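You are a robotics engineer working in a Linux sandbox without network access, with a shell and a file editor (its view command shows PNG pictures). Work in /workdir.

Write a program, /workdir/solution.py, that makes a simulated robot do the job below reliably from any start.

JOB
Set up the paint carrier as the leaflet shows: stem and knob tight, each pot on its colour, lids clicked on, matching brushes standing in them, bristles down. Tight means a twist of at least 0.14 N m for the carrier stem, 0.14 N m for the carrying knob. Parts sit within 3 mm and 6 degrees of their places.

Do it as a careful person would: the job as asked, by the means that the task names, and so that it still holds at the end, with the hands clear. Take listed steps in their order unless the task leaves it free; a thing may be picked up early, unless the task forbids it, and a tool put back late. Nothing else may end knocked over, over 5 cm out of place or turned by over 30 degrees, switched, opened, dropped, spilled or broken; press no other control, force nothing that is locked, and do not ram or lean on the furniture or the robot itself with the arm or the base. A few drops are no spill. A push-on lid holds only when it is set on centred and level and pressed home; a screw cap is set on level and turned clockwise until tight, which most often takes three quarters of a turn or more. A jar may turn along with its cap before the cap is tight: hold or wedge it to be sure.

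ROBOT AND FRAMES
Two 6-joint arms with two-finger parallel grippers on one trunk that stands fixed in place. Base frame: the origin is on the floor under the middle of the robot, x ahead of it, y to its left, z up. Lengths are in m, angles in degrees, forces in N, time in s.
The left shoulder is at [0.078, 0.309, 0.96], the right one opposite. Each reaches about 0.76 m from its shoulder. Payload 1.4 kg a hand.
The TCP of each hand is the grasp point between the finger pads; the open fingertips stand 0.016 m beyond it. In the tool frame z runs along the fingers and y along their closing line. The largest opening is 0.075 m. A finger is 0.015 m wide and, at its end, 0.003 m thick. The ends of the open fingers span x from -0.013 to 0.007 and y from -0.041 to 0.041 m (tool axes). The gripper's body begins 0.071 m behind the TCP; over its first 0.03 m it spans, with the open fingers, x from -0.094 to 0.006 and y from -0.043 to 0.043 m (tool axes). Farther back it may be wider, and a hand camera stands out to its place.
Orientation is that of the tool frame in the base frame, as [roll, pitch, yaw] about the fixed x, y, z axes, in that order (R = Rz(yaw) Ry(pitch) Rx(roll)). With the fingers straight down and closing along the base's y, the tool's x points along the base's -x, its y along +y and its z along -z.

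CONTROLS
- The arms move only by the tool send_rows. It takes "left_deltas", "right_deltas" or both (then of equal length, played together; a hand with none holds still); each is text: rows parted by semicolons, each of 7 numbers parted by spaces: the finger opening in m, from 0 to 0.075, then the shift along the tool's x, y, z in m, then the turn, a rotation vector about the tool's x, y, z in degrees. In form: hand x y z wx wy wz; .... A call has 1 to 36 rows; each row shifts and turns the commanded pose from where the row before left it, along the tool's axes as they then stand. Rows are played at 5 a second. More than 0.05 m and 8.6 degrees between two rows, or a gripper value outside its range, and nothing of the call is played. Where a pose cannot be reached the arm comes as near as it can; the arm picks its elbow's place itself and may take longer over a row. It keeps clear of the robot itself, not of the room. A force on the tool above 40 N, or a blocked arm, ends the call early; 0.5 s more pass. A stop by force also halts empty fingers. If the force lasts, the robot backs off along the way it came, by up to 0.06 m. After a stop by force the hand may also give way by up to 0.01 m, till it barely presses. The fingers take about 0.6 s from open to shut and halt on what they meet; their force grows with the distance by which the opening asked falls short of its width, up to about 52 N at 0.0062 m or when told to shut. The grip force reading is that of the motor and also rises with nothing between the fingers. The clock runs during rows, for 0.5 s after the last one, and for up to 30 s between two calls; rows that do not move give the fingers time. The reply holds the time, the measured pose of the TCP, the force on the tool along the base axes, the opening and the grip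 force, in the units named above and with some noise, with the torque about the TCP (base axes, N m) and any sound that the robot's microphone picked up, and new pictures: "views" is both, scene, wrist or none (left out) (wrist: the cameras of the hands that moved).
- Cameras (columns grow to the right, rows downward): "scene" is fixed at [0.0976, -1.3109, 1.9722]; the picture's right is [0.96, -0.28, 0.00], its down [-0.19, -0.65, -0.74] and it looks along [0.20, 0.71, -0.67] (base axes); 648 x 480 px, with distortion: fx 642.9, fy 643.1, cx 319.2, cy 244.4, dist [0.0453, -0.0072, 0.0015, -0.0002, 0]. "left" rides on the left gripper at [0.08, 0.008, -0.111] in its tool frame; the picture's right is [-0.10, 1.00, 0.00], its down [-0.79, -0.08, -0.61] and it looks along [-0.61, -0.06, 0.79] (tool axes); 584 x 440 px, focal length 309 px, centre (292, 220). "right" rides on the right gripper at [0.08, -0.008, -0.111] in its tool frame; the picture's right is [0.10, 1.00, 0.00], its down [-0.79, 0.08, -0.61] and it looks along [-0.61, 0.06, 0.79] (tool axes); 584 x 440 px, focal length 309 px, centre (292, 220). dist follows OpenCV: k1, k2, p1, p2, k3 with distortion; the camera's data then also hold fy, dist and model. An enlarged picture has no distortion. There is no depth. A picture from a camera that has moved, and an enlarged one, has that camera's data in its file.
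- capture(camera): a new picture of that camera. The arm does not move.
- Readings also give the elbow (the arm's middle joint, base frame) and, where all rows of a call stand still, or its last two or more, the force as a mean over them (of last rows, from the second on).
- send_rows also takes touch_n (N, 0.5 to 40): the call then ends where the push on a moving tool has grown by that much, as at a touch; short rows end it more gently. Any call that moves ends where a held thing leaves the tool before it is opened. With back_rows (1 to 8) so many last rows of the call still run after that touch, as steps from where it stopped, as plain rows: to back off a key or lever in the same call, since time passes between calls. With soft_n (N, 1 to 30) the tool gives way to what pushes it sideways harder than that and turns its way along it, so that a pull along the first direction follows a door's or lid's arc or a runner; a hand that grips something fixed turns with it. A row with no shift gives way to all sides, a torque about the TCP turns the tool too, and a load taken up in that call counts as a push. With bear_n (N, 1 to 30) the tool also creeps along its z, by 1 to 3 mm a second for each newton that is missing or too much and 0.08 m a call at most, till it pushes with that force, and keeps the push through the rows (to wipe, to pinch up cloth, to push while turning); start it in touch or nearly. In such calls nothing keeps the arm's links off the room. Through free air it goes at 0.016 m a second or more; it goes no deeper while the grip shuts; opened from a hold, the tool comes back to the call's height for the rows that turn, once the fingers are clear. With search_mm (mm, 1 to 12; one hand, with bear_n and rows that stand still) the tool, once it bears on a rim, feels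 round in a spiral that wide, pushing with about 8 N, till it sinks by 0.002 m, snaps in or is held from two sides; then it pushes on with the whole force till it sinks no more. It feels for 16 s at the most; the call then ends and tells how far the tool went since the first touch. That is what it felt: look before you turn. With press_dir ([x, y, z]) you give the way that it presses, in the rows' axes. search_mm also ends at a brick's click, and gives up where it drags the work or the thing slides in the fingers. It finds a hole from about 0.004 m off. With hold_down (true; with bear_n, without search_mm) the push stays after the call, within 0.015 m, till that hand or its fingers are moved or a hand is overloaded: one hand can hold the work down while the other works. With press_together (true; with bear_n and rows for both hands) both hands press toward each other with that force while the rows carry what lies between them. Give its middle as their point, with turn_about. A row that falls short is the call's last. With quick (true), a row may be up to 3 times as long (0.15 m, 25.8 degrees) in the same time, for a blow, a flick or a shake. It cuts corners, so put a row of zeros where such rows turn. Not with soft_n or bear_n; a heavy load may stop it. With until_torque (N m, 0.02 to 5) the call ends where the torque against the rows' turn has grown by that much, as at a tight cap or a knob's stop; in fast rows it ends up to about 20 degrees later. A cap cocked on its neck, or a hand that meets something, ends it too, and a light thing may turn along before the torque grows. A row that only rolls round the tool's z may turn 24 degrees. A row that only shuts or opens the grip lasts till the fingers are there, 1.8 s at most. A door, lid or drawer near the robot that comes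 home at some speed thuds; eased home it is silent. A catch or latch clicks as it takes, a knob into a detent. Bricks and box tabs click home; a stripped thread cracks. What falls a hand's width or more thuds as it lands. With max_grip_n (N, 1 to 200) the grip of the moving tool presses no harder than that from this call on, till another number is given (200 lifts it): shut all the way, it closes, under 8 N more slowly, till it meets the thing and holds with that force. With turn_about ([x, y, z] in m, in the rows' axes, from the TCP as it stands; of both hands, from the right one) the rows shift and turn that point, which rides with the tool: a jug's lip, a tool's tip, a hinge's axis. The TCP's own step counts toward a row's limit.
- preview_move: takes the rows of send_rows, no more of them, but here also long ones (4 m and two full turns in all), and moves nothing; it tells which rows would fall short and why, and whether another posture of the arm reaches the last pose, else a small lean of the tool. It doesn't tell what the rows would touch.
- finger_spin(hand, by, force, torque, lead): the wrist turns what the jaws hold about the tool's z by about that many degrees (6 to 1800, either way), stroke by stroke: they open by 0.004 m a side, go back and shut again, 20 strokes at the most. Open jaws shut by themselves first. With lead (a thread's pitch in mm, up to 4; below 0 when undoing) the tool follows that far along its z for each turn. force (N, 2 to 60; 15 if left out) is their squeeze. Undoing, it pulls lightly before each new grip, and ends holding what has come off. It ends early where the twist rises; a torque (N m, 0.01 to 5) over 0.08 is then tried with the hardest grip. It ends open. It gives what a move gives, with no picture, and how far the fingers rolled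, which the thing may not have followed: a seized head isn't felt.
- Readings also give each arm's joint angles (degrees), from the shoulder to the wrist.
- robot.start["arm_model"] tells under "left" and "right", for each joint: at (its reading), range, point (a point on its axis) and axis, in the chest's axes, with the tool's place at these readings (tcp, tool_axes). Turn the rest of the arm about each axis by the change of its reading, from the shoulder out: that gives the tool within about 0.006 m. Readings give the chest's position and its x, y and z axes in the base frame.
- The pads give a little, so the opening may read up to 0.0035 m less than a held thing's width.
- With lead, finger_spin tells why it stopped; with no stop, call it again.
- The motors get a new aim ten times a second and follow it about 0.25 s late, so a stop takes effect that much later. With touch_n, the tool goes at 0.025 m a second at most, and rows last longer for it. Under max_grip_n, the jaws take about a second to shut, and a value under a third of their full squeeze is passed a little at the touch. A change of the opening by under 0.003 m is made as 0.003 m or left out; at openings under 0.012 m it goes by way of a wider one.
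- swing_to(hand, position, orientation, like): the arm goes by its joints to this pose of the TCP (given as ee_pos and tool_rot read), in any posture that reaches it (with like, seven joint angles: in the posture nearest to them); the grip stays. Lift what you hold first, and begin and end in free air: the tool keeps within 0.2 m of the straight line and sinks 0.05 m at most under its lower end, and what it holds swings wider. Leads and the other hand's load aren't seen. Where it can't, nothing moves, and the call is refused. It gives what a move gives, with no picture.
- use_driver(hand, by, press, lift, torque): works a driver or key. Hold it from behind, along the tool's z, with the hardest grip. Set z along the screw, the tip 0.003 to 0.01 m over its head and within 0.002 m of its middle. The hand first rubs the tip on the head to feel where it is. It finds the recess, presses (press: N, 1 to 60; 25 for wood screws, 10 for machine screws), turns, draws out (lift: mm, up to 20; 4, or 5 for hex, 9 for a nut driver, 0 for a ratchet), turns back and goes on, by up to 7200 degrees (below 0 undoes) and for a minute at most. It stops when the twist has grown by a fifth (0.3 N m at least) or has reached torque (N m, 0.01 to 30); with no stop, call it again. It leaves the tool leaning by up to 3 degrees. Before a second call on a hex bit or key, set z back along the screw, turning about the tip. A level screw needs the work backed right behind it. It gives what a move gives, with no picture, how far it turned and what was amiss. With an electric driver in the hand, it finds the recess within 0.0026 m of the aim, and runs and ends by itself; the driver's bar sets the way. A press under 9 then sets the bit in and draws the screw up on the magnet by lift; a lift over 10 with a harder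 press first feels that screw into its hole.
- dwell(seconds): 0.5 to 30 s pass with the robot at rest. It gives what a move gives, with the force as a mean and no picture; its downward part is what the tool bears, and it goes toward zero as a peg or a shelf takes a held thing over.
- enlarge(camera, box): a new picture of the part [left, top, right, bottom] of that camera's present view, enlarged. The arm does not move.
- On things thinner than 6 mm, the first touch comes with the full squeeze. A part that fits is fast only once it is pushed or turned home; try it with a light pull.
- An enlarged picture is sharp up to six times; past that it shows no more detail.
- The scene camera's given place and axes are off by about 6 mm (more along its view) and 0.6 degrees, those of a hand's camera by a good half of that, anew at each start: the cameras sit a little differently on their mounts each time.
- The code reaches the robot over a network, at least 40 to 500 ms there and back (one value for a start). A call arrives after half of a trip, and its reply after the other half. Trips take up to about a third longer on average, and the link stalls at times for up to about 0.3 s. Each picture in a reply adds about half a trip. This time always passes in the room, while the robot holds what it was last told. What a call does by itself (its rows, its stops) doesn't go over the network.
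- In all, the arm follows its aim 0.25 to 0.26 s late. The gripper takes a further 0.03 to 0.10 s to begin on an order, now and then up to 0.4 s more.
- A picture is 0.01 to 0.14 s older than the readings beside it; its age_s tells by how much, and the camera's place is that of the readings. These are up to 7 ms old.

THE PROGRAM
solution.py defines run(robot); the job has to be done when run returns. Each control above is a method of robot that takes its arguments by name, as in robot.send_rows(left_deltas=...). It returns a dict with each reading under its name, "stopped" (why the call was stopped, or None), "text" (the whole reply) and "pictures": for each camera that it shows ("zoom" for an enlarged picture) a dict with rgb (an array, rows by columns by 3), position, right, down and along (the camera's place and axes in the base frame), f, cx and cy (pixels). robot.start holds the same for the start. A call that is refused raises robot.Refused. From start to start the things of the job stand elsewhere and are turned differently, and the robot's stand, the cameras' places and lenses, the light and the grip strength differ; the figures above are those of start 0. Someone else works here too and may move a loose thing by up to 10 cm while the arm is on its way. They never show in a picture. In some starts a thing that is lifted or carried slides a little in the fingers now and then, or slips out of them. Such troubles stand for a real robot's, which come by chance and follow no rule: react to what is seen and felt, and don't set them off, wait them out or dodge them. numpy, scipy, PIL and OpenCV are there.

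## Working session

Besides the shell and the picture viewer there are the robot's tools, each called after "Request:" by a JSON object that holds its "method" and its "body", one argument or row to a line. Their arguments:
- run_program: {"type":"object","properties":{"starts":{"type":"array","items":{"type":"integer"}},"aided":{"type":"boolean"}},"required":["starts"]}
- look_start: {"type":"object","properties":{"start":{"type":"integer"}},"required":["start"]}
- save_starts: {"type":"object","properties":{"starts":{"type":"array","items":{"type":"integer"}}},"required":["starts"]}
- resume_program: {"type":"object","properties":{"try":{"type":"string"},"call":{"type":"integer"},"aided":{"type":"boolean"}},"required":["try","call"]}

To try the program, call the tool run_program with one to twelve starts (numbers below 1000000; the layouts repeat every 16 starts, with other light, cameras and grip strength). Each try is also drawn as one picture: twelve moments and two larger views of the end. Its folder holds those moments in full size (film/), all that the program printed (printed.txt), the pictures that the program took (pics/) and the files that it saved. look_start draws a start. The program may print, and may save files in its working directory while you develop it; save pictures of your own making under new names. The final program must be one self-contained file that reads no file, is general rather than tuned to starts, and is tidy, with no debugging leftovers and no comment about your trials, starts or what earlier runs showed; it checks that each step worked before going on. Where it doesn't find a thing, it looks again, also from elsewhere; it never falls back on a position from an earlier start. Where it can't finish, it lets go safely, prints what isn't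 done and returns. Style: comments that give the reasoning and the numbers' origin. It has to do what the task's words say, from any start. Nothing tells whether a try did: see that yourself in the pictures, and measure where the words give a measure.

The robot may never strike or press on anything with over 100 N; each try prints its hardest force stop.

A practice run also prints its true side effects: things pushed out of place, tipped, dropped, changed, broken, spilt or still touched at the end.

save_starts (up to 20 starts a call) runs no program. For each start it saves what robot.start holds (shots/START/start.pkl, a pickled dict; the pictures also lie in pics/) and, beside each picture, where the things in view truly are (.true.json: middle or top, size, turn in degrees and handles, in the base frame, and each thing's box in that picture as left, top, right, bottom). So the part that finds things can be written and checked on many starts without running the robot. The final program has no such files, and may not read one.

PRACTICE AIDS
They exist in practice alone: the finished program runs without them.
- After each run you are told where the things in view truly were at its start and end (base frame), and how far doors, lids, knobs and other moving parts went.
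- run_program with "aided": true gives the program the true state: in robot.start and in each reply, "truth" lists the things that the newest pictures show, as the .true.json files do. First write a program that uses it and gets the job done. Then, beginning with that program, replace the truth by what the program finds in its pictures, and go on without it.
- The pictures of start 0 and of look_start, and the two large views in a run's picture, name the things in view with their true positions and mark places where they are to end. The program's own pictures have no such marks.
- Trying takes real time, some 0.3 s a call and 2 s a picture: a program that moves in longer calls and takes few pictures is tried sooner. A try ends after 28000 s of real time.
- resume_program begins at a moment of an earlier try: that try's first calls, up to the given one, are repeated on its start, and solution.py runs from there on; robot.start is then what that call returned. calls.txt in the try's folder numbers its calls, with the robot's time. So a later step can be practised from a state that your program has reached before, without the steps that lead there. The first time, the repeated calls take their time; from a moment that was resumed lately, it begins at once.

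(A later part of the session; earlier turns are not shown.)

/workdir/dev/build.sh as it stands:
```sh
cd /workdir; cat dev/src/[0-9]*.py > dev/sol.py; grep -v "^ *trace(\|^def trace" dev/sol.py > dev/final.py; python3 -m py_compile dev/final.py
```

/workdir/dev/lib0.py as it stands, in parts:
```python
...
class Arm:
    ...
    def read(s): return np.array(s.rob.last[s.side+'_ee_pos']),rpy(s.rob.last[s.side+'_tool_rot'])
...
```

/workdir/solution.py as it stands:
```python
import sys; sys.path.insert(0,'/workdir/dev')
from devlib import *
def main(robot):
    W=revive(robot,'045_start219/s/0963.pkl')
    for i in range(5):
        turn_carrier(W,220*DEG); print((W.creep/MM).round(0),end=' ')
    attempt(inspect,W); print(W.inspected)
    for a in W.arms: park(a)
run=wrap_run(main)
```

Request:
{"method": "resume_program", "body": {
  "try": "045_start219",
  "call": 963
}}

```text
start 219: the program ran to its end; ended at 1804 s after 129 calls; force stops 0; side effects: none; picture: runs/052_start219/film.png
truly, at the start (base frame, m): carrier base middle [0.498, -0.008, 0.761], turned -105.0 degrees; red pot middle [0.558, 0.402, 0.771], turned 105.0 degrees; red stubby brush middle [0.554, -0.254, 0.756], turned -88.0 degrees; yellow pot middle [0.493, 0.231, 0.771], turned -89.0 degrees; yellow stubby brush middle [0.557, -0.35, 0.756], turned -88.0 degrees; green pot middle [0.562, 0.286, 0.771], turned -159.0 degrees; green stubby brush middle [0.552, -0.206, 0.756], turned -88.0 degrees; blue pot middle [0.489, 0.403, 0.771], turned -89.0 degrees; blue stubby brush middle [0.555, -0.302, 0.756], turned -88.0 degrees; purple pot middle [0.566, 0.21, 0.771], turned 14.0 degrees; purple stubby brush middle [0.559, -0.398, 0.756], turned -88.0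 degrees; funnel lid middle [0.384, 0.4, 0.752], turned 91.0 degrees; funnel lid middle [0.386, 0.314, 0.752], turned 91.0 degrees; funnel lid middle [0.388, 0.229, 0.752], turned 91.0 degrees; funnel lid middle [0.391, -0.222, 0.752], turned 92.0 degrees; funnel lid middle [0.395, -0.308, 0.752], turned 92.0 degrees
truly, at the end (base frame, m): carrier base middle [0.493, 0.039, 0.761], turned -158.0 degrees; red pot middle [0.466, 0.102, 0.779], turned 39.0 degrees; red stubby brush middle [0.466, 0.102, 0.824], turned -6.0 degrees; yellow pot middle [0.425, 0.033, 0.779], turned -110.0 degrees; yellow stubby brush middle [0.425, 0.033, 0.824], turned 125.0 degrees; green pot middle [0.477, -0.028, 0.779], turned -85.0 degrees; green stubby brush middle [0.477, -0.028, 0.824], turned 123.0 degrees; blue pot middle [0.551, 0.003, 0.779], turned -97.0 degrees; blue stubby brush middle [0.551, 0.003, 0.824], turned -115.0 degrees; purple pot middle [0.545, 0.083, 0.779], turned 49.0 degrees; purple stubby brush middle [0.545, 0.084, 0.824], turned 5.0 degrees; funnel lid middle [0.466, 0.102, 0.801], turned 12.0 degrees; funnel lid middle [0.477, -0.028, 0.801], turned 169.0 degrees; funnel lid middle [0.425, 0.033, 0.801], turned 112.0 degrees; funnel lid middle [0.551, 0.003, 0.801], turned -126.0 degrees; funnel lid middle [0.545, 0.083, 0.801], turned -99.0 degrees
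[0. 6. 0.] [1. 8. 0.] [ 3. 11.  0.] [ 4. 12.  0.] [ 2. 14.  0.] True
```

```bash
cd /workdir; sh dev/build.sh; cp dev/final.py solution.py; grep -c "trace\|devlib" solution.py; python -c "import ast;ast.parse(open('solution.py').read())"
```

```text
0
```

Request:
{"method": "run_program", "body": {
  "starts": [283,300,269,270,271,272,275,277,279,280,281,266]
}}

```text
start 283: the program ran to its end; ended at 1631 s after 1003 calls; force stops 0; side effects: none; picture: runs/053_start283/film.png
truly, at the start (base frame, m): carrier base middle [0.498, -0.008, 0.761], turned -105.0 degrees; red pot middle [0.558, 0.402, 0.771], turned 105.0 degrees; red stubby brush middle [0.554, -0.254, 0.756], turned -88.0 degrees; yellow pot middle [0.493, 0.231, 0.771], turned -89.0 degrees; yellow stubby brush middle [0.557, -0.35, 0.756], turned -88.0 degrees; green pot middle [0.562, 0.286, 0.771], turned -159.0 degrees; green stubby brush middle [0.552, -0.207, 0.756], turned -88.0 degrees; blue pot middle [0.489, 0.403, 0.771], turned -89.0 degrees; blue stubby brush middle [0.555, -0.302, 0.756], turned -88.0 degrees; purple pot middle [0.566, 0.21, 0.771], turned 14.0 degrees; purple stubby brush middle [0.559, -0.398, 0.756], turned -88.0 degrees; funnel lid middle [0.384, 0.4, 0.752], turned 91.0 degrees; funnel lid middle [0.386, 0.314, 0.752], turned 91.0 degrees; funnel lid middle [0.388, 0.228, 0.752], turned 91.0 degrees; funnel lid middle [0.391, -0.222, 0.752], turned 92.0 degrees; funnel lid middle [0.394, -0.308, 0.752], turned 92.0 degrees
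truly, at the end (base frame, m): carrier base middle [0.504, 0.008, 0.761], turned -84.0 degrees; red pot middle [0.437, 0.0, 0.779], turned 108.0 degrees; red stubby brush middle [0.437, 0.001, 0.824], turned 136.0 degrees; yellow pot middle [0.491, -0.058, 0.779], turned -42.0 degrees; yellow stubby brush middle [0.491, -0.058, 0.824], turned 126.0 degrees; green pot middle [0.564, -0.026, 0.779], turned -4.0 degrees; green stubby brush middle [0.564, -0.026, 0.824], turned -175.0 degrees; blue pot middle [0.554, 0.054, 0.779], turned 65.0 degrees; blue stubby brush middle [0.554, 0.054, 0.824], turned 5.0 degrees; purple pot middle [0.477, 0.07, 0.779], turned 133.0 degrees; purple stubby brush middle [0.477, 0.07, 0.824], turned -5.0 degrees; funnel lid middle [0.564, -0.026, 0.801], turned -135.0 degrees; funnel lid middle [0.491, -0.058, 0.801], turned 167.0 degrees; funnel lid middle [0.477, 0.07, 0.801], turned -83.0 degrees; funnel lid middle [0.437, 0.0, 0.801], turned 85.0 degrees; funnel lid middle [0.554, 0.054, 0.801], turned -45.0 degrees
The carrier is set up.

start 300: the program ran to its end; ended at 1713 s after 921 calls; force stops 0; side effects: none; picture: runs/053_start300/film.png
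truly, at the start (base frame, m): carrier base middle [0.513, -0.118, 0.761], turned 18.0 degrees; red pot middle [0.563, 0.273, 0.771], turned -158.0 degrees; red stubby brush middle [0.558, -0.375, 0.756], turned -93.0 degrees; yellow pot middle [0.483, 0.098, 0.771], turned -91.0 degrees; yellow stubby brush middle [0.553, -0.471, 0.756], turned -93.0 degrees; green pot middle [0.559, 0.127, 0.771], turned 38.0 degrees; green stubby brush middle [0.56, -0.327, 0.756], turned -93.0 degrees; blue pot middle [0.485, 0.27, 0.771], turned -91.0 degrees; blue stubby brush middle [0.555, -0.423, 0.756], turned -93.0 degrees; purple pot middle [0.709, 0.206, 0.767], turned 53.0 degrees; purple stubby brush middle [0.55, -0.519, 0.756], turned -93.0 degrees; funnel lid middle [0.38, 0.271, 0.752], turned 89.0 degrees; funnel lid middle [0.379, 0.185, 0.752], turned 89.0 degrees; funnel lid middle [0.378, 0.099, 0.752], turned 89.0 degrees; funnel lid middle [0.399, -0.329, 0.752], turned 87.0 degrees; funnel lid middle [0.425, -0.429, 0.752], turned -166.0 degrees
truly, at the end (base frame, m): carrier base middle [0.507, -0.102, 0.761], turned 82.0 degrees; red pot middle [0.575, -0.111, 0.779], turned 19.0 degrees; red stubby brush middle [0.575, -0.112, 0.824], turned -28.0 degrees; yellow pot middle [0.538, -0.04, 0.779], turned 100.0 degrees; yellow stubby brush middle [0.538, -0.04, 0.824], turned -27.0 degrees; green pot middle [0.458, -0.054, 0.779], turned -91.0 degrees; green stubby brush middle [0.459, -0.053, 0.824], turned 103.0 degrees; blue pot middle [0.447, -0.133, 0.779], turned -64.0 degrees; blue stubby brush middle [0.448, -0.133, 0.824], turned 103.0 degrees; purple pot middle [0.519, -0.169, 0.779], turned 104.0 degrees; purple stubby brush middle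 [0.519, -0.168, 0.824], turned 172.0 degrees; funnel lid middle [0.575, -0.111, 0.801], turned -109.0 degrees; funnel lid middle [0.519, -0.169, 0.801], turned -108.0 degrees; funnel lid middle [0.538, -0.04, 0.801], turned -81.0 degrees; funnel lid middle [0.447, -0.133, 0.801], turned -24.0 degrees; funnel lid middle [0.458, -0.054, 0.801], turned 20.0 degrees
The carrier is set up.

start 269: the program ran to its end; ended at 1511 s after 922 calls; force stops 0; side effects: none; picture: runs/053_start269/film.png
truly, at the start (base frame, m): carrier base middle [0.398, -0.038, 0.761], turned -94.0 degrees; red pot middle [0.591, 0.38, 0.767], turned 136.0 degrees; red stubby brush middle [0.462, -0.264, 0.756], turned -87.0 degrees; yellow pot middle [0.375, 0.216, 0.771], turned -89.0 degrees; yellow stubby brush middle [0.466, -0.36, 0.756], turned -87.0 degrees; green pot middle [0.488, 0.303, 0.771], turned 46.0 degrees; green stubby brush middle [0.459, -0.216, 0.756], turned -87.0 degrees; blue pot middle [0.371, 0.388, 0.771], turned -89.0 degrees; blue stubby brush middle [0.464, -0.312, 0.756], turned -87.0 degrees; purple pot middle [0.48, 0.218, 0.771], turned -89.0 degrees; purple stubby brush middle [0.469, -0.408, 0.756], turned -87.0 degrees; funnel lid middle [0.266, 0.385, 0.752], turned 91.0 degrees; funnel lid middle [0.268, 0.299, 0.752], turned 91.0 degrees; funnel lid middle [0.27, 0.213, 0.752], turned 91.0 degrees; funnel lid middle [0.299, -0.234, 0.752], turned 93.0 degrees; funnel lid middle [0.272, -0.315, 0.752], turned -150.0 degrees
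truly, at the end (base frame, m): carrier base middle [0.395, -0.04, 0.761], turned 87.0 degrees; red pot middle [0.463, -0.044, 0.779], turned -66.0 degrees; red stubby brush middle [0.463, -0.044, 0.824], turned -163.0 degrees; yellow pot middle [0.418, 0.023, 0.779], turned 16.0 degrees; yellow stubby brush middle [0.418, 0.023, 0.824], turned -3.0 degrees; green pot middle [0.342, 0.003, 0.779], turned -116.0 degrees; green stubby brush middle [0.343, 0.003, 0.824], turned 125.0 degrees; blue pot middle [0.338, -0.077, 0.779], turned 82.0 degrees; blue stubby brush middle [0.338, -0.076, 0.824], turned 137.0 degrees; purple pot middle [0.412, -0.105, 0.779], turned 152.0 degrees; purple stubby brush middle [0.413, -0.106, 0.824], turned 136.0 degrees; funnel lid middle [0.342, 0.003, 0.801], turned -34.0 degrees; funnel lid middle [0.463, -0.044, 0.801], turned 99.0 degrees; funnel lid middle [0.418, 0.023, 0.801], turned 32.0 degrees; funnel lid middle [0.412, -0.105, 0.801], turned 18.0 degrees; funnel lid middle [0.338, -0.077, 0.801], turned 92.0 degrees
Setback: the stem is not seen where it was
The carrier is set up.

start 270: the program ran to its end; ended at 1565 s after 900 calls; force stops 0; side effects: none; picture: runs/053_start270/film.png
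truly, at the start (base frame, m): carrier base middle [0.367, -0.168, 0.761], turned -77.0 degrees; red pot middle [0.482, 0.241, 0.771], turned 39.0 degrees; red stubby brush middle [0.466, -0.407, 0.756], turned -91.0 degrees; yellow pot middle [0.378, 0.045, 0.771], turned -87.0 degrees; yellow stubby brush middle [0.464, -0.503, 0.756], turned -91.0 degrees; green pot middle [0.478, 0.046, 0.771], turned 45.0 degrees; green stubby brush middle [0.466, -0.359, 0.756], turned -91.0 degrees; blue pot middle [0.368, 0.217, 0.771], turned -87.0 degrees; blue stubby brush middle [0.465, -0.455, 0.756], turned -91.0 degrees; purple pot middle [0.616, 0.191, 0.767], turned -95.0 degrees; purple stubby brush middle [0.464, -0.551, 0.756], turned -91.0 degrees; funnel lid middle [0.263, 0.211, 0.752], turned 93.0 degrees; funnel lid middle [0.268, 0.125, 0.752], turned 93.0 degrees; funnel lid middle [0.273, 0.039, 0.752], turned 93.0 degrees; funnel lid middle [0.305, -0.367, 0.752], turned 89.0 degrees; funnel lid middle [0.277, -0.447, 0.752], turned -1.0 degrees
truly, at the end (base frame, m): carrier base middle [0.367, -0.169, 0.761], turned -76.0 degrees; red pot middle [0.301, -0.185, 0.779], turned 163.0 degrees; red stubby brush middle [0.3, -0.184, 0.824], turned 173.0 degrees; yellow pot middle [0.362, -0.236, 0.779], turned 155.0 degrees; yellow stubby brush middle [0.362, -0.235, 0.824], turned -176.0 degrees; green pot middle [0.43, -0.195, 0.779], turned 92.0 degrees; green stubby brush middle [0.43, -0.195, 0.824], turned -175.0 degrees; blue pot middle [0.412, -0.117, 0.779], turned 172.0 degrees; blue stubby brush middle [0.412, -0.117, 0.824], turned 33.0 degrees; purple pot middle [0.332, -0.11, 0.779], turned -124.0 degrees; purple stubby brush middle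 [0.332, -0.11, 0.824], turned 44.0 degrees; funnel lid middle [0.332, -0.11, 0.801], turned 95.0 degrees; funnel lid middle [0.362, -0.236, 0.801], turned -26.0 degrees; funnel lid middle [0.412, -0.117, 0.801], turned 50.0 degrees; funnel lid middle [0.43, -0.195, 0.801], turned 138.0 degrees; funnel lid middle [0.301, -0.185, 0.801], turned -19.0 degrees
The carrier is set up.

start 271: the program ran to its end; ended at 1414 s after 855 calls; force stops 0; side effects: none; picture: runs/053_start271/film.png
truly, at the start (base frame, m): carrier base middle [0.426, -0.151, 0.761], turned -88.0 degrees; red pot middle [0.545, 0.226, 0.771], turned -90.0 degrees; red stubby brush middle [0.518, -0.411, 0.756], turned -95.0 degrees; yellow pot middle [0.44, 0.054, 0.771], turned -90.0 degrees; yellow stubby brush middle [0.51, -0.507, 0.756], turned -95.0 degrees; green pot middle [0.712, 0.177, 0.767], turned 43.0 degrees; green stubby brush middle [0.522, -0.363, 0.756], turned -95.0 degrees; blue pot middle [0.44, 0.226, 0.771], turned -90.0 degrees; blue stubby brush middle [0.514, -0.459, 0.756], turned -95.0 degrees; purple pot middle [0.55, 0.102, 0.771], turned 67.0 degrees; purple stubby brush middle [0.507, -0.555, 0.756], turned -95.0 degrees; funnel lid middle [0.335, 0.226, 0.752], turned 90.0 degrees; funnel lid middle [0.335, 0.14, 0.752], turned 90.0 degrees; funnel lid middle [0.335, 0.054, 0.752], turned 90.0 degrees; funnel lid middle [0.361, -0.36, 0.752], turned 85.0 degrees; funnel lid middle [0.354, -0.446, 0.752], turned 85.0 degrees
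truly, at the end (base frame, m): carrier base middle [0.423, -0.149, 0.761], turned -147.0 degrees; red pot middle [0.386, -0.092, 0.779], turned -143.0 degrees; red stubby brush middle [0.386, -0.093, 0.824], turned -15.0 degrees; yellow pot middle [0.358, -0.167, 0.779], turned 87.0 degrees; yellow stubby brush middle [0.359, -0.167, 0.824], turned 123.0 degrees; green pot middle [0.421, -0.217, 0.779], turned -98.0 degrees; green stubby brush middle [0.421, -0.217, 0.824], turned 124.0 degrees; blue pot middle [0.487, -0.173, 0.779], turned 127.0 degrees; blue stubby brush middle [0.487, -0.173, 0.824], turned -177.0 degrees; purple pot middle [0.466, -0.096, 0.779], turned -38.0 degrees; purple stubby brush middle [0.466, -0.095, 0.824], turned -16.0 degrees; funnel lid middle [0.466, -0.096, 0.801], turned -14.0 degrees; funnel lid middle [0.386, -0.092, 0.801], turned -12.0 degrees; funnel lid middle [0.487, -0.173, 0.801], turned -24.0 degrees; funnel lid middle [0.358, -0.167, 0.801], turned -12.0 degrees; funnel lid middle [0.421, -0.217, 0.801], turned 82.0 degrees
The carrier is set up.

start 272: the program ran to its end; ended at 1508 s after 899 calls; force stops 0; side effects: none; picture: runs/053_start272/film.png
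truly, at the start (base frame, m): carrier base middle [0.454, -0.054, 0.761], turned -156.0 degrees; red pot middle [0.629, 0.321, 0.771], turned 7.0 degrees; red stubby brush middle [0.546, -0.308, 0.756], turned -91.0 degrees; yellow pot middle [0.494, 0.157, 0.771], turned -90.0 degrees; yellow stubby brush middle [0.545, -0.404, 0.756], turned -91.0 degrees; green pot middle [0.599, 0.243, 0.771], turned -90.0 degrees; green stubby brush middle [0.547, -0.26, 0.756], turned -91.0 degrees; blue pot middle [0.494, 0.329, 0.771], turned -90.0 degrees; blue stubby brush middle [0.546, -0.356, 0.756], turned -91.0 degrees; purple pot middle [0.599, 0.157, 0.771], turned -90.0 degrees; purple stubby brush middle [0.544, -0.452, 0.756], turned -91.0 degrees; funnel lid middle [0.389, 0.329, 0.752], turned 90.0 degrees; funnel lid middle [0.389, 0.243, 0.752], turned 90.0 degrees; funnel lid middle [0.389, 0.157, 0.752], turned 90.0 degrees; funnel lid middle [0.386, -0.267, 0.752], turned 89.0 degrees; funnel lid middle [0.425, -0.367, 0.752], turned -161.0 degrees
truly, at the end (base frame, m): carrier base middle [0.447, -0.051, 0.761], turned -2.0 degrees; red pot middle [0.445, -0.118, 0.779], turned 87.0 degrees; red stubby brush middle [0.445, -0.119, 0.824], turned 109.0 degrees; yellow pot middle [0.511, -0.073, 0.779], turned -44.0 degrees; yellow stubby brush middle [0.511, -0.074, 0.824], turned -171.0 degrees; green pot middle [0.488, 0.003, 0.779], turned 22.0 degrees; green stubby brush middle [0.488, 0.002, 0.824], turned -22.0 degrees; blue pot middle [0.409, 0.005, 0.779], turned 67.0 degrees; blue stubby brush middle [0.409, 0.005, 0.824], turned -31.0 degrees; purple pot middle [0.382, -0.07, 0.779], turned -23.0 degrees; purple stubby brush middle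 [0.382, -0.069, 0.824], turned 119.0 degrees; funnel lid middle [0.511, -0.073, 0.801], turned 30.0 degrees; funnel lid middle [0.488, 0.003, 0.801], turned -30.0 degrees; funnel lid middle [0.382, -0.07, 0.801], turned 44.0 degrees; funnel lid middle [0.445, -0.118, 0.801], turned 30.0 degrees; funnel lid middle [0.409, 0.005, 0.801], turned 157.0 degrees
The carrier is set up.

start 275: the program ran to its end; ended at 1626 s after 968 calls; force stops 0; side effects: none; picture: runs/053_start275/film.png
truly, at the start (base frame, m): carrier base middle [0.483, -0.004, 0.761], turned -98.0 degrees; red pot middle [0.599, 0.399, 0.771], turned -124.0 degrees; red stubby brush middle [0.565, -0.281, 0.756], turned -97.0 degrees; yellow pot middle [0.478, 0.213, 0.771], turned -87.0 degrees; yellow stubby brush middle [0.553, -0.376, 0.756], turned -97.0 degrees; green pot middle [0.705, 0.302, 0.767], turned 53.0 degrees; green stubby brush middle [0.571, -0.233, 0.756], turned -97.0 degrees; blue pot middle [0.469, 0.385, 0.771], turned -87.0 degrees; blue stubby brush middle [0.559, -0.329, 0.756], turned -97.0 degrees; purple pot middle [0.593, 0.195, 0.771], turned 79.0 degrees; purple stubby brush middle [0.547, -0.424, 0.756], turned -97.0 degrees; funnel lid middle [0.364, 0.379, 0.752], turned 93.0 degrees; funnel lid middle [0.369, 0.293, 0.752], turned 93.0 degrees; funnel lid middle [0.373, 0.207, 0.752], turned 93.0 degrees; funnel lid middle [0.41, -0.223, 0.752], turned 83.0 degrees; funnel lid middle [0.411, -0.304, 0.752], turned 65.0 degrees
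truly, at the end (base frame, m): carrier base middle [0.491, 0.012, 0.761], turned 165.0 degrees; red pot middle [0.509, 0.078, 0.779], turned 124.0 degrees; red stubby brush middle [0.509, 0.078, 0.824], turned -85.0 degrees; yellow pot middle [0.434, 0.049, 0.779], turned 17.0 degrees; yellow stubby brush middle [0.433, 0.049, 0.824], turned 55.0 degrees; green pot middle [0.439, -0.031, 0.779], turned 102.0 degrees; green stubby brush middle [0.44, -0.031, 0.824], turned -164.0 degrees; blue pot middle [0.517, -0.051, 0.779], turned -116.0 degrees; blue stubby brush middle [0.516, -0.05, 0.824], turned -175.0 degrees; purple pot middle [0.559, 0.017, 0.779], turned -79.0 degrees; purple stubby brush middle [0.559, 0.017, 0.824], turned -75.0 degrees; funnel lid middle [0.434, 0.049, 0.801], turned 58.0 degrees; funnel lid middle [0.439, -0.031, 0.801], turned 133.0 degrees; funnel lid middle [0.509, 0.078, 0.801], turned -137.0 degrees; funnel lid middle [0.517, -0.051, 0.801], turned -176.0 degrees; funnel lid middle [0.559, 0.017, 0.801], turned 110.0 degrees
The carrier is set up.

start 277: the program ran to its end; ended at 1651 s after 949 calls; force stops 0; side effects: none; picture: runs/053_start277/film.png
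truly, at the start (base frame, m): carrier base middle [0.467, 0.005, 0.761], turned -73.0 degrees; red pot middle [0.68, 0.43, 0.767], turned 14.0 degrees; red stubby brush middle [0.519, -0.282, 0.756], turned -96.0 degrees; yellow pot middle [0.44, 0.204, 0.771], turned -90.0 degrees; yellow stubby brush middle [0.509, -0.377, 0.756], turned -96.0 degrees; green pot middle [0.528, 0.305, 0.771], turned -178.0 degrees; green stubby brush middle [0.524, -0.234, 0.756], turned -96.0 degrees; blue pot middle [0.44, 0.376, 0.771], turned -90.0 degrees; blue stubby brush middle [0.514, -0.33, 0.756], turned -96.0 degrees; purple stubby brush middle [0.504, -0.425, 0.756], turned -96.0 degrees; funnel lid middle [0.335, 0.376, 0.752], turned 90.0 degrees; funnel lid middle [0.335, 0.29, 0.752], turned 90.0 degrees; funnel lid middle [0.335, 0.204, 0.752], turned 90.0 degrees; funnel lid middle [0.363, -0.227, 0.752], turned 84.0 degrees; funnel lid middle [0.34, -0.332, 0.752], turned -2.0 degrees; carrier stem middle [0.44, 0.29, 0.793], turned 90.0 degrees
truly, at the end (base frame, m): carrier base middle [0.473, 0.012, 0.761], turned -150.0 degrees; red pot middle [0.439, 0.071, 0.779], turned -102.0 degrees; red stubby brush middle [0.439, 0.07, 0.824], turned 101.0 degrees; yellow pot middle [0.407, -0.002, 0.779], turned -175.0 degrees; yellow stubby brush middle [0.406, -0.002, 0.824], turned 91.0 degrees; green pot middle [0.466, -0.056, 0.779], turned 121.0 degrees; green stubby brush middle [0.465, -0.056, 0.824], turned 111.0 degrees; blue pot middle [0.536, -0.015, 0.779], turned -141.0 degrees; blue stubby brush middle [0.535, -0.015, 0.824], turned -170.0 degrees; purple pot middle [0.518, 0.063, 0.779], turned 120.0 degrees; purple stubby brush middle [0.518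, 0.063, 0.824], turned -39.0 degrees; funnel lid middle [0.466, -0.056, 0.801], turned 6.0 degrees; funnel lid middle [0.536, -0.015, 0.801], turned -111.0 degrees; funnel lid middle [0.518, 0.063, 0.801], turned -167.0 degrees; funnel lid middle [0.407, -0.002, 0.801], turned -63.0 degrees; funnel lid middle [0.439, 0.071, 0.801], turned -57.0 degrees
The carrier is set up.

start 279: the program ran to its end; ended at 1869 s after 656 calls; force stops 0; side effects: none; picture: runs/053_start279/film.png
truly, at the start (base frame, m): carrier base middle [0.516, -0.099, 0.761], turned 21.0 degrees; red pot middle [0.587, 0.318, 0.771], turned 61.0 degrees; red stubby brush middle [0.577, -0.362, 0.756], turned -94.0 degrees; yellow pot middle [0.487, 0.124, 0.771], turned -90.0 degrees; yellow stubby brush middle [0.571, -0.457, 0.756], turned -94.0 degrees; green pot middle [0.544, 0.213, 0.771], turned 104.0 degrees; green stubby brush middle [0.581, -0.314, 0.756], turned -94.0 degrees; blue pot middle [0.488, 0.296, 0.771], turned -90.0 degrees; blue stubby brush middle [0.574, -0.409, 0.756], turned -94.0 degrees; purple pot middle [0.703, 0.178, 0.767], turned 111.0 degrees; purple stubby brush middle [0.567, -0.505, 0.756], turned -94.0 degrees; funnel lid middle [0.383, 0.296, 0.752], turned 90.0 degrees; funnel lid middle [0.382, 0.21, 0.752], turned 90.0 degrees; funnel lid middle [0.382, 0.124, 0.752], turned 90.0 degrees; funnel lid middle [0.419, -0.312, 0.752], turned 86.0 degrees; funnel lid middle [0.463, -0.419, 0.752], turned 87.0 degrees
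truly, at the end (base frame, m): carrier base middle [0.516, -0.099, 0.761], turned 21.0 degrees; red pot middle [0.587, 0.318, 0.771], turned 61.0 degrees; red stubby brush middle [0.577, -0.362, 0.756], turned -94.0 degrees; yellow pot middle [0.487, 0.124, 0.771], turned -90.0 degrees; yellow stubby brush middle [0.571, -0.457, 0.756], turned -94.0 degrees; green pot middle [0.544, 0.213, 0.771], turned 104.0 degrees; green stubby brush middle [0.581, -0.314, 0.756], turned -94.0 degrees; blue pot middle [0.488, 0.296, 0.771], turned -90.0 degrees; blue stubby brush middle [0.574, -0.409, 0.756], turned -94.0 degrees; purple pot middle [0.703, 0.178, 0.767], turned 111.0 degrees; purple stubby brush middle [0.567, -0.505, 0.756], turned -94.0 degrees; funnel lid middle [0.383, 0.296, 0.752], turned 90.0 degrees; funnel lid middle [0.382, 0.21, 0.752], turned 90.0 degrees; funnel lid middle [0.382, 0.124, 0.752], turned 90.0 degrees; funnel lid middle [0.419, -0.312, 0.752], turned 86.0 degrees; funnel lid middle [0.463, -0.419, 0.752], turned 87.0 degrees
Setback: the right camera's views of the base disagree
Setback: the right camera's views of the base disagree
Setback: the right camera's views of the base disagree
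Setback: the right camera's views of the base disagree
Setback: the right camera's views of the base disagree
Setback: the right camera does not find the carrier's base
Setback: the right camera's views of the base disagree
Setback: the right camera's views of the base disagree
Setback: the right camera's views of the base disagree
Setback: the right camera does not find the carrier's base
Setback: the right camera's views of the base disagree
Setback: the right camera does not find the carrier's base
Setback: the right camera's views of the base disagree
Setback: the right camera does not find the carrier's base
Setback: the right camera's views of the base disagree
Setback: the right camera's views of the base disagree
Setback: the right camera's views of the base disagree
Setback: the right camera's views of the base disagree
Setback: the right camera's views of the base disagree
Setback: the right camera does not find the carrier's base
Not done: stem, knob, red pot, yellow pot, green pot, blue pot, purple pot, lid, lid, lid, lid, lid, red brush, yellow brush, green brush, blue brush, purple brush

start 280: the program ran to its end; ended at 1893 s after 948 calls; force stops 0; side effects: none; picture: runs/053_start280/film.png
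truly, at the start (base frame, m): carrier base middle [0.271, -0.015, 0.761], turned 16.0 degrees; red pot middle [0.422, 0.41, 0.771], turned -86.0 degrees; red stubby brush middle [0.401, -0.262, 0.756], turned -90.0 degrees; yellow pot middle [0.329, 0.232, 0.771], turned -86.0 degrees; yellow stubby brush middle [0.401, -0.358, 0.756], turned -90.0 degrees; green pot middle [0.571, 0.264, 0.767], turned -136.0 degrees; green stubby brush middle [0.401, -0.214, 0.756], turned -90.0 degrees; blue pot middle [0.317, 0.403, 0.771], turned -86.0 degrees; blue stubby brush middle [0.401, -0.31, 0.756], turned -90.0 degrees; purple pot middle [0.553, 0.359, 0.767], turned 120.0 degrees; purple stubby brush middle [0.401, -0.406, 0.756], turned -90.0 degrees; funnel lid middle [0.213, 0.396, 0.752], turned 94.0 degrees; funnel lid middle [0.218, 0.311, 0.752], turned 94.0 degrees; funnel lid middle [0.224, 0.225, 0.752], turned 94.0 degrees; funnel lid middle [0.24, -0.224, 0.752], turned 90.0 degrees; funnel lid middle [0.23, -0.305, 0.752], turned 166.0 degrees
truly, at the end (base frame, m): carrier base middle [0.269, -0.022, 0.761], turned -122.0 degrees; red pot middle [0.211, 0.014, 0.779], turned 78.0 degrees; red stubby brush middle [0.212, 0.013, 0.824], turned 8.0 degrees; yellow pot middle [0.217, -0.066, 0.779], turned 92.0 degrees; yellow stubby brush middle [0.217, -0.066, 0.824], turned 59.0 degrees; green pot middle [0.295, -0.085, 0.779], turned 141.0 degrees; green stubby brush middle [0.295, -0.084, 0.824], turned 149.0 degrees; blue pot middle [0.336, -0.017, 0.779], turned -161.0 degrees; blue stubby brush middle [0.336, -0.017, 0.824], turned -151.0 degrees; purple pot middle [0.285, 0.043, 0.779], turned 166.0 degrees; purple stubby brush middle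 [0.285, 0.043, 0.824], turned 19.0 degrees; funnel lid middle [0.217, -0.066, 0.801], turned -75.0 degrees; funnel lid middle [0.211, 0.014, 0.801], turned -171.0 degrees; funnel lid middle [0.285, 0.043, 0.801], turned 168.0 degrees; funnel lid middle [0.336, -0.017, 0.801], turned 81.0 degrees; funnel lid middle [0.295, -0.085, 0.801], turned 111.0 degrees
Setback: the stem is not seen where it was
The carrier is set up.

start 281: the program ran to its end; ended at 1905 s after 925 calls; force stops 0; side effects: none; picture: runs/053_start281/film.png
truly, at the start (base frame, m): carrier base middle [0.472, 0.01, 0.761], turned -79.0 degrees; red pot middle [0.561, 0.381, 0.771], turned 160.0 degrees; red stubby brush middle [0.545, -0.255, 0.756], turned -86.0 degrees; yellow pot middle [0.478, 0.221, 0.771], turned -92.0 degrees; yellow stubby brush middle [0.552, -0.351, 0.756], turned -86.0 degrees; green pot middle [0.7, 0.312, 0.767], turned 50.0 degrees; green stubby brush middle [0.542, -0.208, 0.756], turned -86.0 degrees; blue pot middle [0.484, 0.393, 0.771], turned -92.0 degrees; blue stubby brush middle [0.549, -0.303, 0.756], turned -86.0 degrees; purple pot middle [0.56, 0.207, 0.771], turned -7.0 degrees; purple stubby brush middle [0.556, -0.399, 0.756], turned -86.0 degrees; funnel lid middle [0.379, 0.397, 0.752], turned 88.0 degrees; funnel lid middle [0.376, 0.311, 0.752], turned 88.0 degrees; funnel lid middle [0.373, 0.225, 0.752], turned 88.0 degrees; funnel lid middle [0.382, -0.229, 0.752], turned 94.0 degrees; funnel lid middle [0.364, -0.32, 0.752], turned -53.0 degrees
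truly, at the end (base frame, m): carrier base middle [0.471, 0.017, 0.761], turned -94.0 degrees; red pot middle [0.403, 0.022, 0.779], turned 110.0 degrees; red stubby brush middle [0.403, 0.022, 0.824], turned 136.0 degrees; yellow pot middle [0.446, -0.045, 0.779], turned 168.0 degrees; yellow stubby brush middle [0.446, -0.045, 0.824], turned 126.0 degrees; green pot middle [0.523, -0.026, 0.779], turned 141.0 degrees; green stubby brush middle [0.523, -0.026, 0.824], turned -174.0 degrees; blue pot middle [0.528, 0.054, 0.779], turned -100.0 degrees; blue stubby brush middle [0.528, 0.054, 0.824], turned 6.0 degrees; purple pot middle [0.455, 0.083, 0.779], turned -66.0 degrees; purple stubby brush middle [0.455, 0.083, 0.824], turned 7.0 degrees; funnel lid middle [0.455, 0.083, 0.801], turned -1.0 degrees; funnel lid middle [0.403, 0.022, 0.801], turned -130.0 degrees; funnel lid middle [0.446, -0.045, 0.801], turned 173.0 degrees; funnel lid middle [0.528, 0.054, 0.801], turned -59.0 degrees; funnel lid middle [0.523, -0.026, 0.801], turned 90.0 degrees
The carrier is set up.

start 266: the program ran to its end; ended at 1754 s after 995 calls; force stops 0; side effects: none; picture: runs/053_start266/film.png
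truly, at the start (base frame, m): carrier base middle [0.489, -0.061, 0.761], turned -176.0 degrees; red pot middle [0.599, 0.336, 0.771], turned -90.0 degrees; red stubby brush middle [0.564, -0.318, 0.756], turned -98.0 degrees; yellow pot middle [0.494, 0.165, 0.771], turned -90.0 degrees; yellow stubby brush middle [0.551, -0.413, 0.756], turned -98.0 degrees; green pot middle [0.554, 0.257, 0.771], turned 24.0 degrees; green stubby brush middle [0.571, -0.271, 0.756], turned -98.0 degrees; blue pot middle [0.494, 0.337, 0.771], turned -90.0 degrees; blue stubby brush middle [0.558, -0.366, 0.756], turned -98.0 degrees; purple pot middle [0.609, 0.179, 0.771], turned -78.0 degrees; purple stubby brush middle [0.545, -0.461, 0.756], turned -98.0 degrees; funnel lid middle [0.389, 0.337, 0.752], turned 90.0 degrees; funnel lid middle [0.389, 0.251, 0.752], turned 90.0 degrees; funnel lid middle [0.389, 0.165, 0.752], turned 90.0 degrees; funnel lid middle [0.41, -0.259, 0.752], turned 82.0 degrees; funnel lid middle [0.376, -0.345, 0.752], turned 96.0 degrees
truly, at the end (base frame, m): carrier base middle [0.486, -0.059, 0.761], turned 66.0 degrees; red pot middle [0.547, -0.087, 0.779], turned 54.0 degrees; red stubby brush middle [0.547, -0.088, 0.824], turned -174.0 degrees; yellow pot middle [0.532, -0.009, 0.779], turned 148.0 degrees; yellow stubby brush middle [0.532, -0.009, 0.824], turned -3.0 degrees; green pot middle [0.452, 0.001, 0.779], turned -69.0 degrees; green stubby brush middle [0.452, 0.0, 0.824], turned -13.0 degrees; blue pot middle [0.419, -0.072, 0.779], turned 149.0 degrees; blue stubby brush middle [0.419, -0.072, 0.824], turned 136.0 degrees; purple pot middle [0.478, -0.126, 0.779], turned 15.0 degrees; purple stubby brush middle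 [0.477, -0.126, 0.824], turned 125.0 degrees; funnel lid middle [0.478, -0.126, 0.801], turned 170.0 degrees; funnel lid middle [0.419, -0.072, 0.801], turned 117.0 degrees; funnel lid middle [0.452, 0.001, 0.801], turned -93.0 degrees; funnel lid middle [0.532, -0.009, 0.801], turned 161.0 degrees; funnel lid middle [0.547, -0.087, 0.801], turned -101.0 degrees
The carrier is set up.
```

```bash
cd /workdir; cp solution.py dev/good_053.py; python - <<'E'
import cv2,numpy as np,glob,os
d='runs/053_start279/'
fs=sorted([f for f in glob.glob(d+'pics/*.png') if not os.path.basename(f).startswith('000')],key=lambda p:int(os.path.basename(p).split('_')[0]))
ims=[]
for f in fs[:12]:
    im=cv2.resize(cv2.imread(f),(438,330)); cv2.putText(im,os.path.basename(f),(5,20),0,0.6,(0,0,255),2); ims.append(im)
cv2.imwrite('dev/m.png',np.vstack([np.hstack(ims[i:i+4]) for i in range(0,12,4)]))
E
sed -n '/^def calibrate/,/^def survey/p' solution.py; sed -n '/^def survey/,/^# ====/p' solution.py
```

```text
def calibrate(arm):
    """Look at the base with very different wrist postures, which sorts out the joints' errors.
    Unless half of the six further views bear out the first, all that they taught is dropped."""
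    world, base = arm.world, arm.world.base
    before = copy.deepcopy((world.errors, world.spread, base.state, base.pose))
    spots = list(SWEEP * [1, arm.sign, 1]) if base.pose is None else [place_of(base.pose)]
    if not any(base in look_at(arm, spot, base.searches + attempt) for attempt in range(3) for spot in spots):
        base.searches += 1
        raise Setback(f"the {arm.side} camera does not find the carrier's base")
    spot = base.middle(base.pose)
    poses = viewpoints(arm, spot)
    # The leaflet stands behind the base and is not mapped yet.
    poses = poses[place_of(poses)[:, 0] < spot[0] + 0.02]
    waiting = list(poses[spread_out(arm.joints_at(poses), 7)[1:]]) if len(poses) else []
    agreeing = 0
    while waiting:
        waiting.sort(key=lambda pose: -length(arm.joints_at(pose) - arm.read))
        travel(arm, waiting.pop())
        agreeing += base in arm.look()
    if agreeing < 3:
        world.errors, world.spread, base.state, base.pose = before
        base.searches += 1
        raise Setback(f"the {arm.side} camera's views of the base disagree")
    arm.calibrated = True


def leaflet_views(arm):
    """Three pictures across the base, from places 0.08 m apart and clear of the shoulder."""
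    views, centre = [], place_of(arm.world.base.pose)
    for aside, height in ((0.14, 0.22), (0.20, 0.27), (0.26, 0.22)):
        spot = np.array([max(centre[0] - 0.04, 0.36), centre[1] + aside * arm.sign, height])
        pose = tool_pose(spot, heading(centre + [0.3, 0, 0] - spot), 50 * DEG)
        if joint_room(arm.joints_at(pose)) > JOINT_SPARE and route(arm, arm.joints_at(pose), 0) is not None:
            travel(arm, pose)
            arm.look()
            views.append((arm.latest[0], arm.camera()))
    return views


def survey(world):
def survey(world):
    """Calibrate both arms, then map the leaflet, the parts, the trays and the brush rests."""
    views = []
    for arm in world.arms:
        calibrate(arm)
        views += leaflet_views(arm)
    points = printed_points(views)
    behind = points - place_of(world.base.pose)
    leaflet = sheet_through(points[(behind[:, 0] > 0.05) & (length(behind) < 0.6) & (points[:, 2] > 0.012)])
    world.fixtures[1:] = [leaflet] if leaflet else []

    world.sought.update(world.parts)
    for arm in reversed(world.arms):
        for spot in place_of(world.base.pose) + BESIDE_BASE * [1, arm.sign, 1]:
            if go_to_view(arm, spot):
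                arm.look()
                world.ground.add(arm.latest[0], arm.camera(), world.solids() + world.fixtures)
    for attempt, arm, spot in itertools.product(range(2), world.arms, SWEEP):
        if any(part.state == "lost" for part in world.parts):
            look_at(arm, spot * [1, arm.sign, 1], attempt)
    found = [part for part in world.parts if part.state == "loose"]
    world.ground.finish(np.vstack([part.skin(part.pose) for part in found]))
    for part in found:
        world.ground_part(part)
    for brush in world.brushes:
        if brush in found and brush.middle(brush.pose)[2] > TRAY_FLOOR + brush.radius + 0.003:
            along = shift(place_of(brush.pose) * [1, 1, 0]) @ turn("z", heading(brush.pose[:3, 2]))
            world.fixtures += [Box(along @ shift([station, 0, 0]), REST_SIZE) for station in REST_STATIONS]
    world.surveyed = True


# ======================================================================================
```

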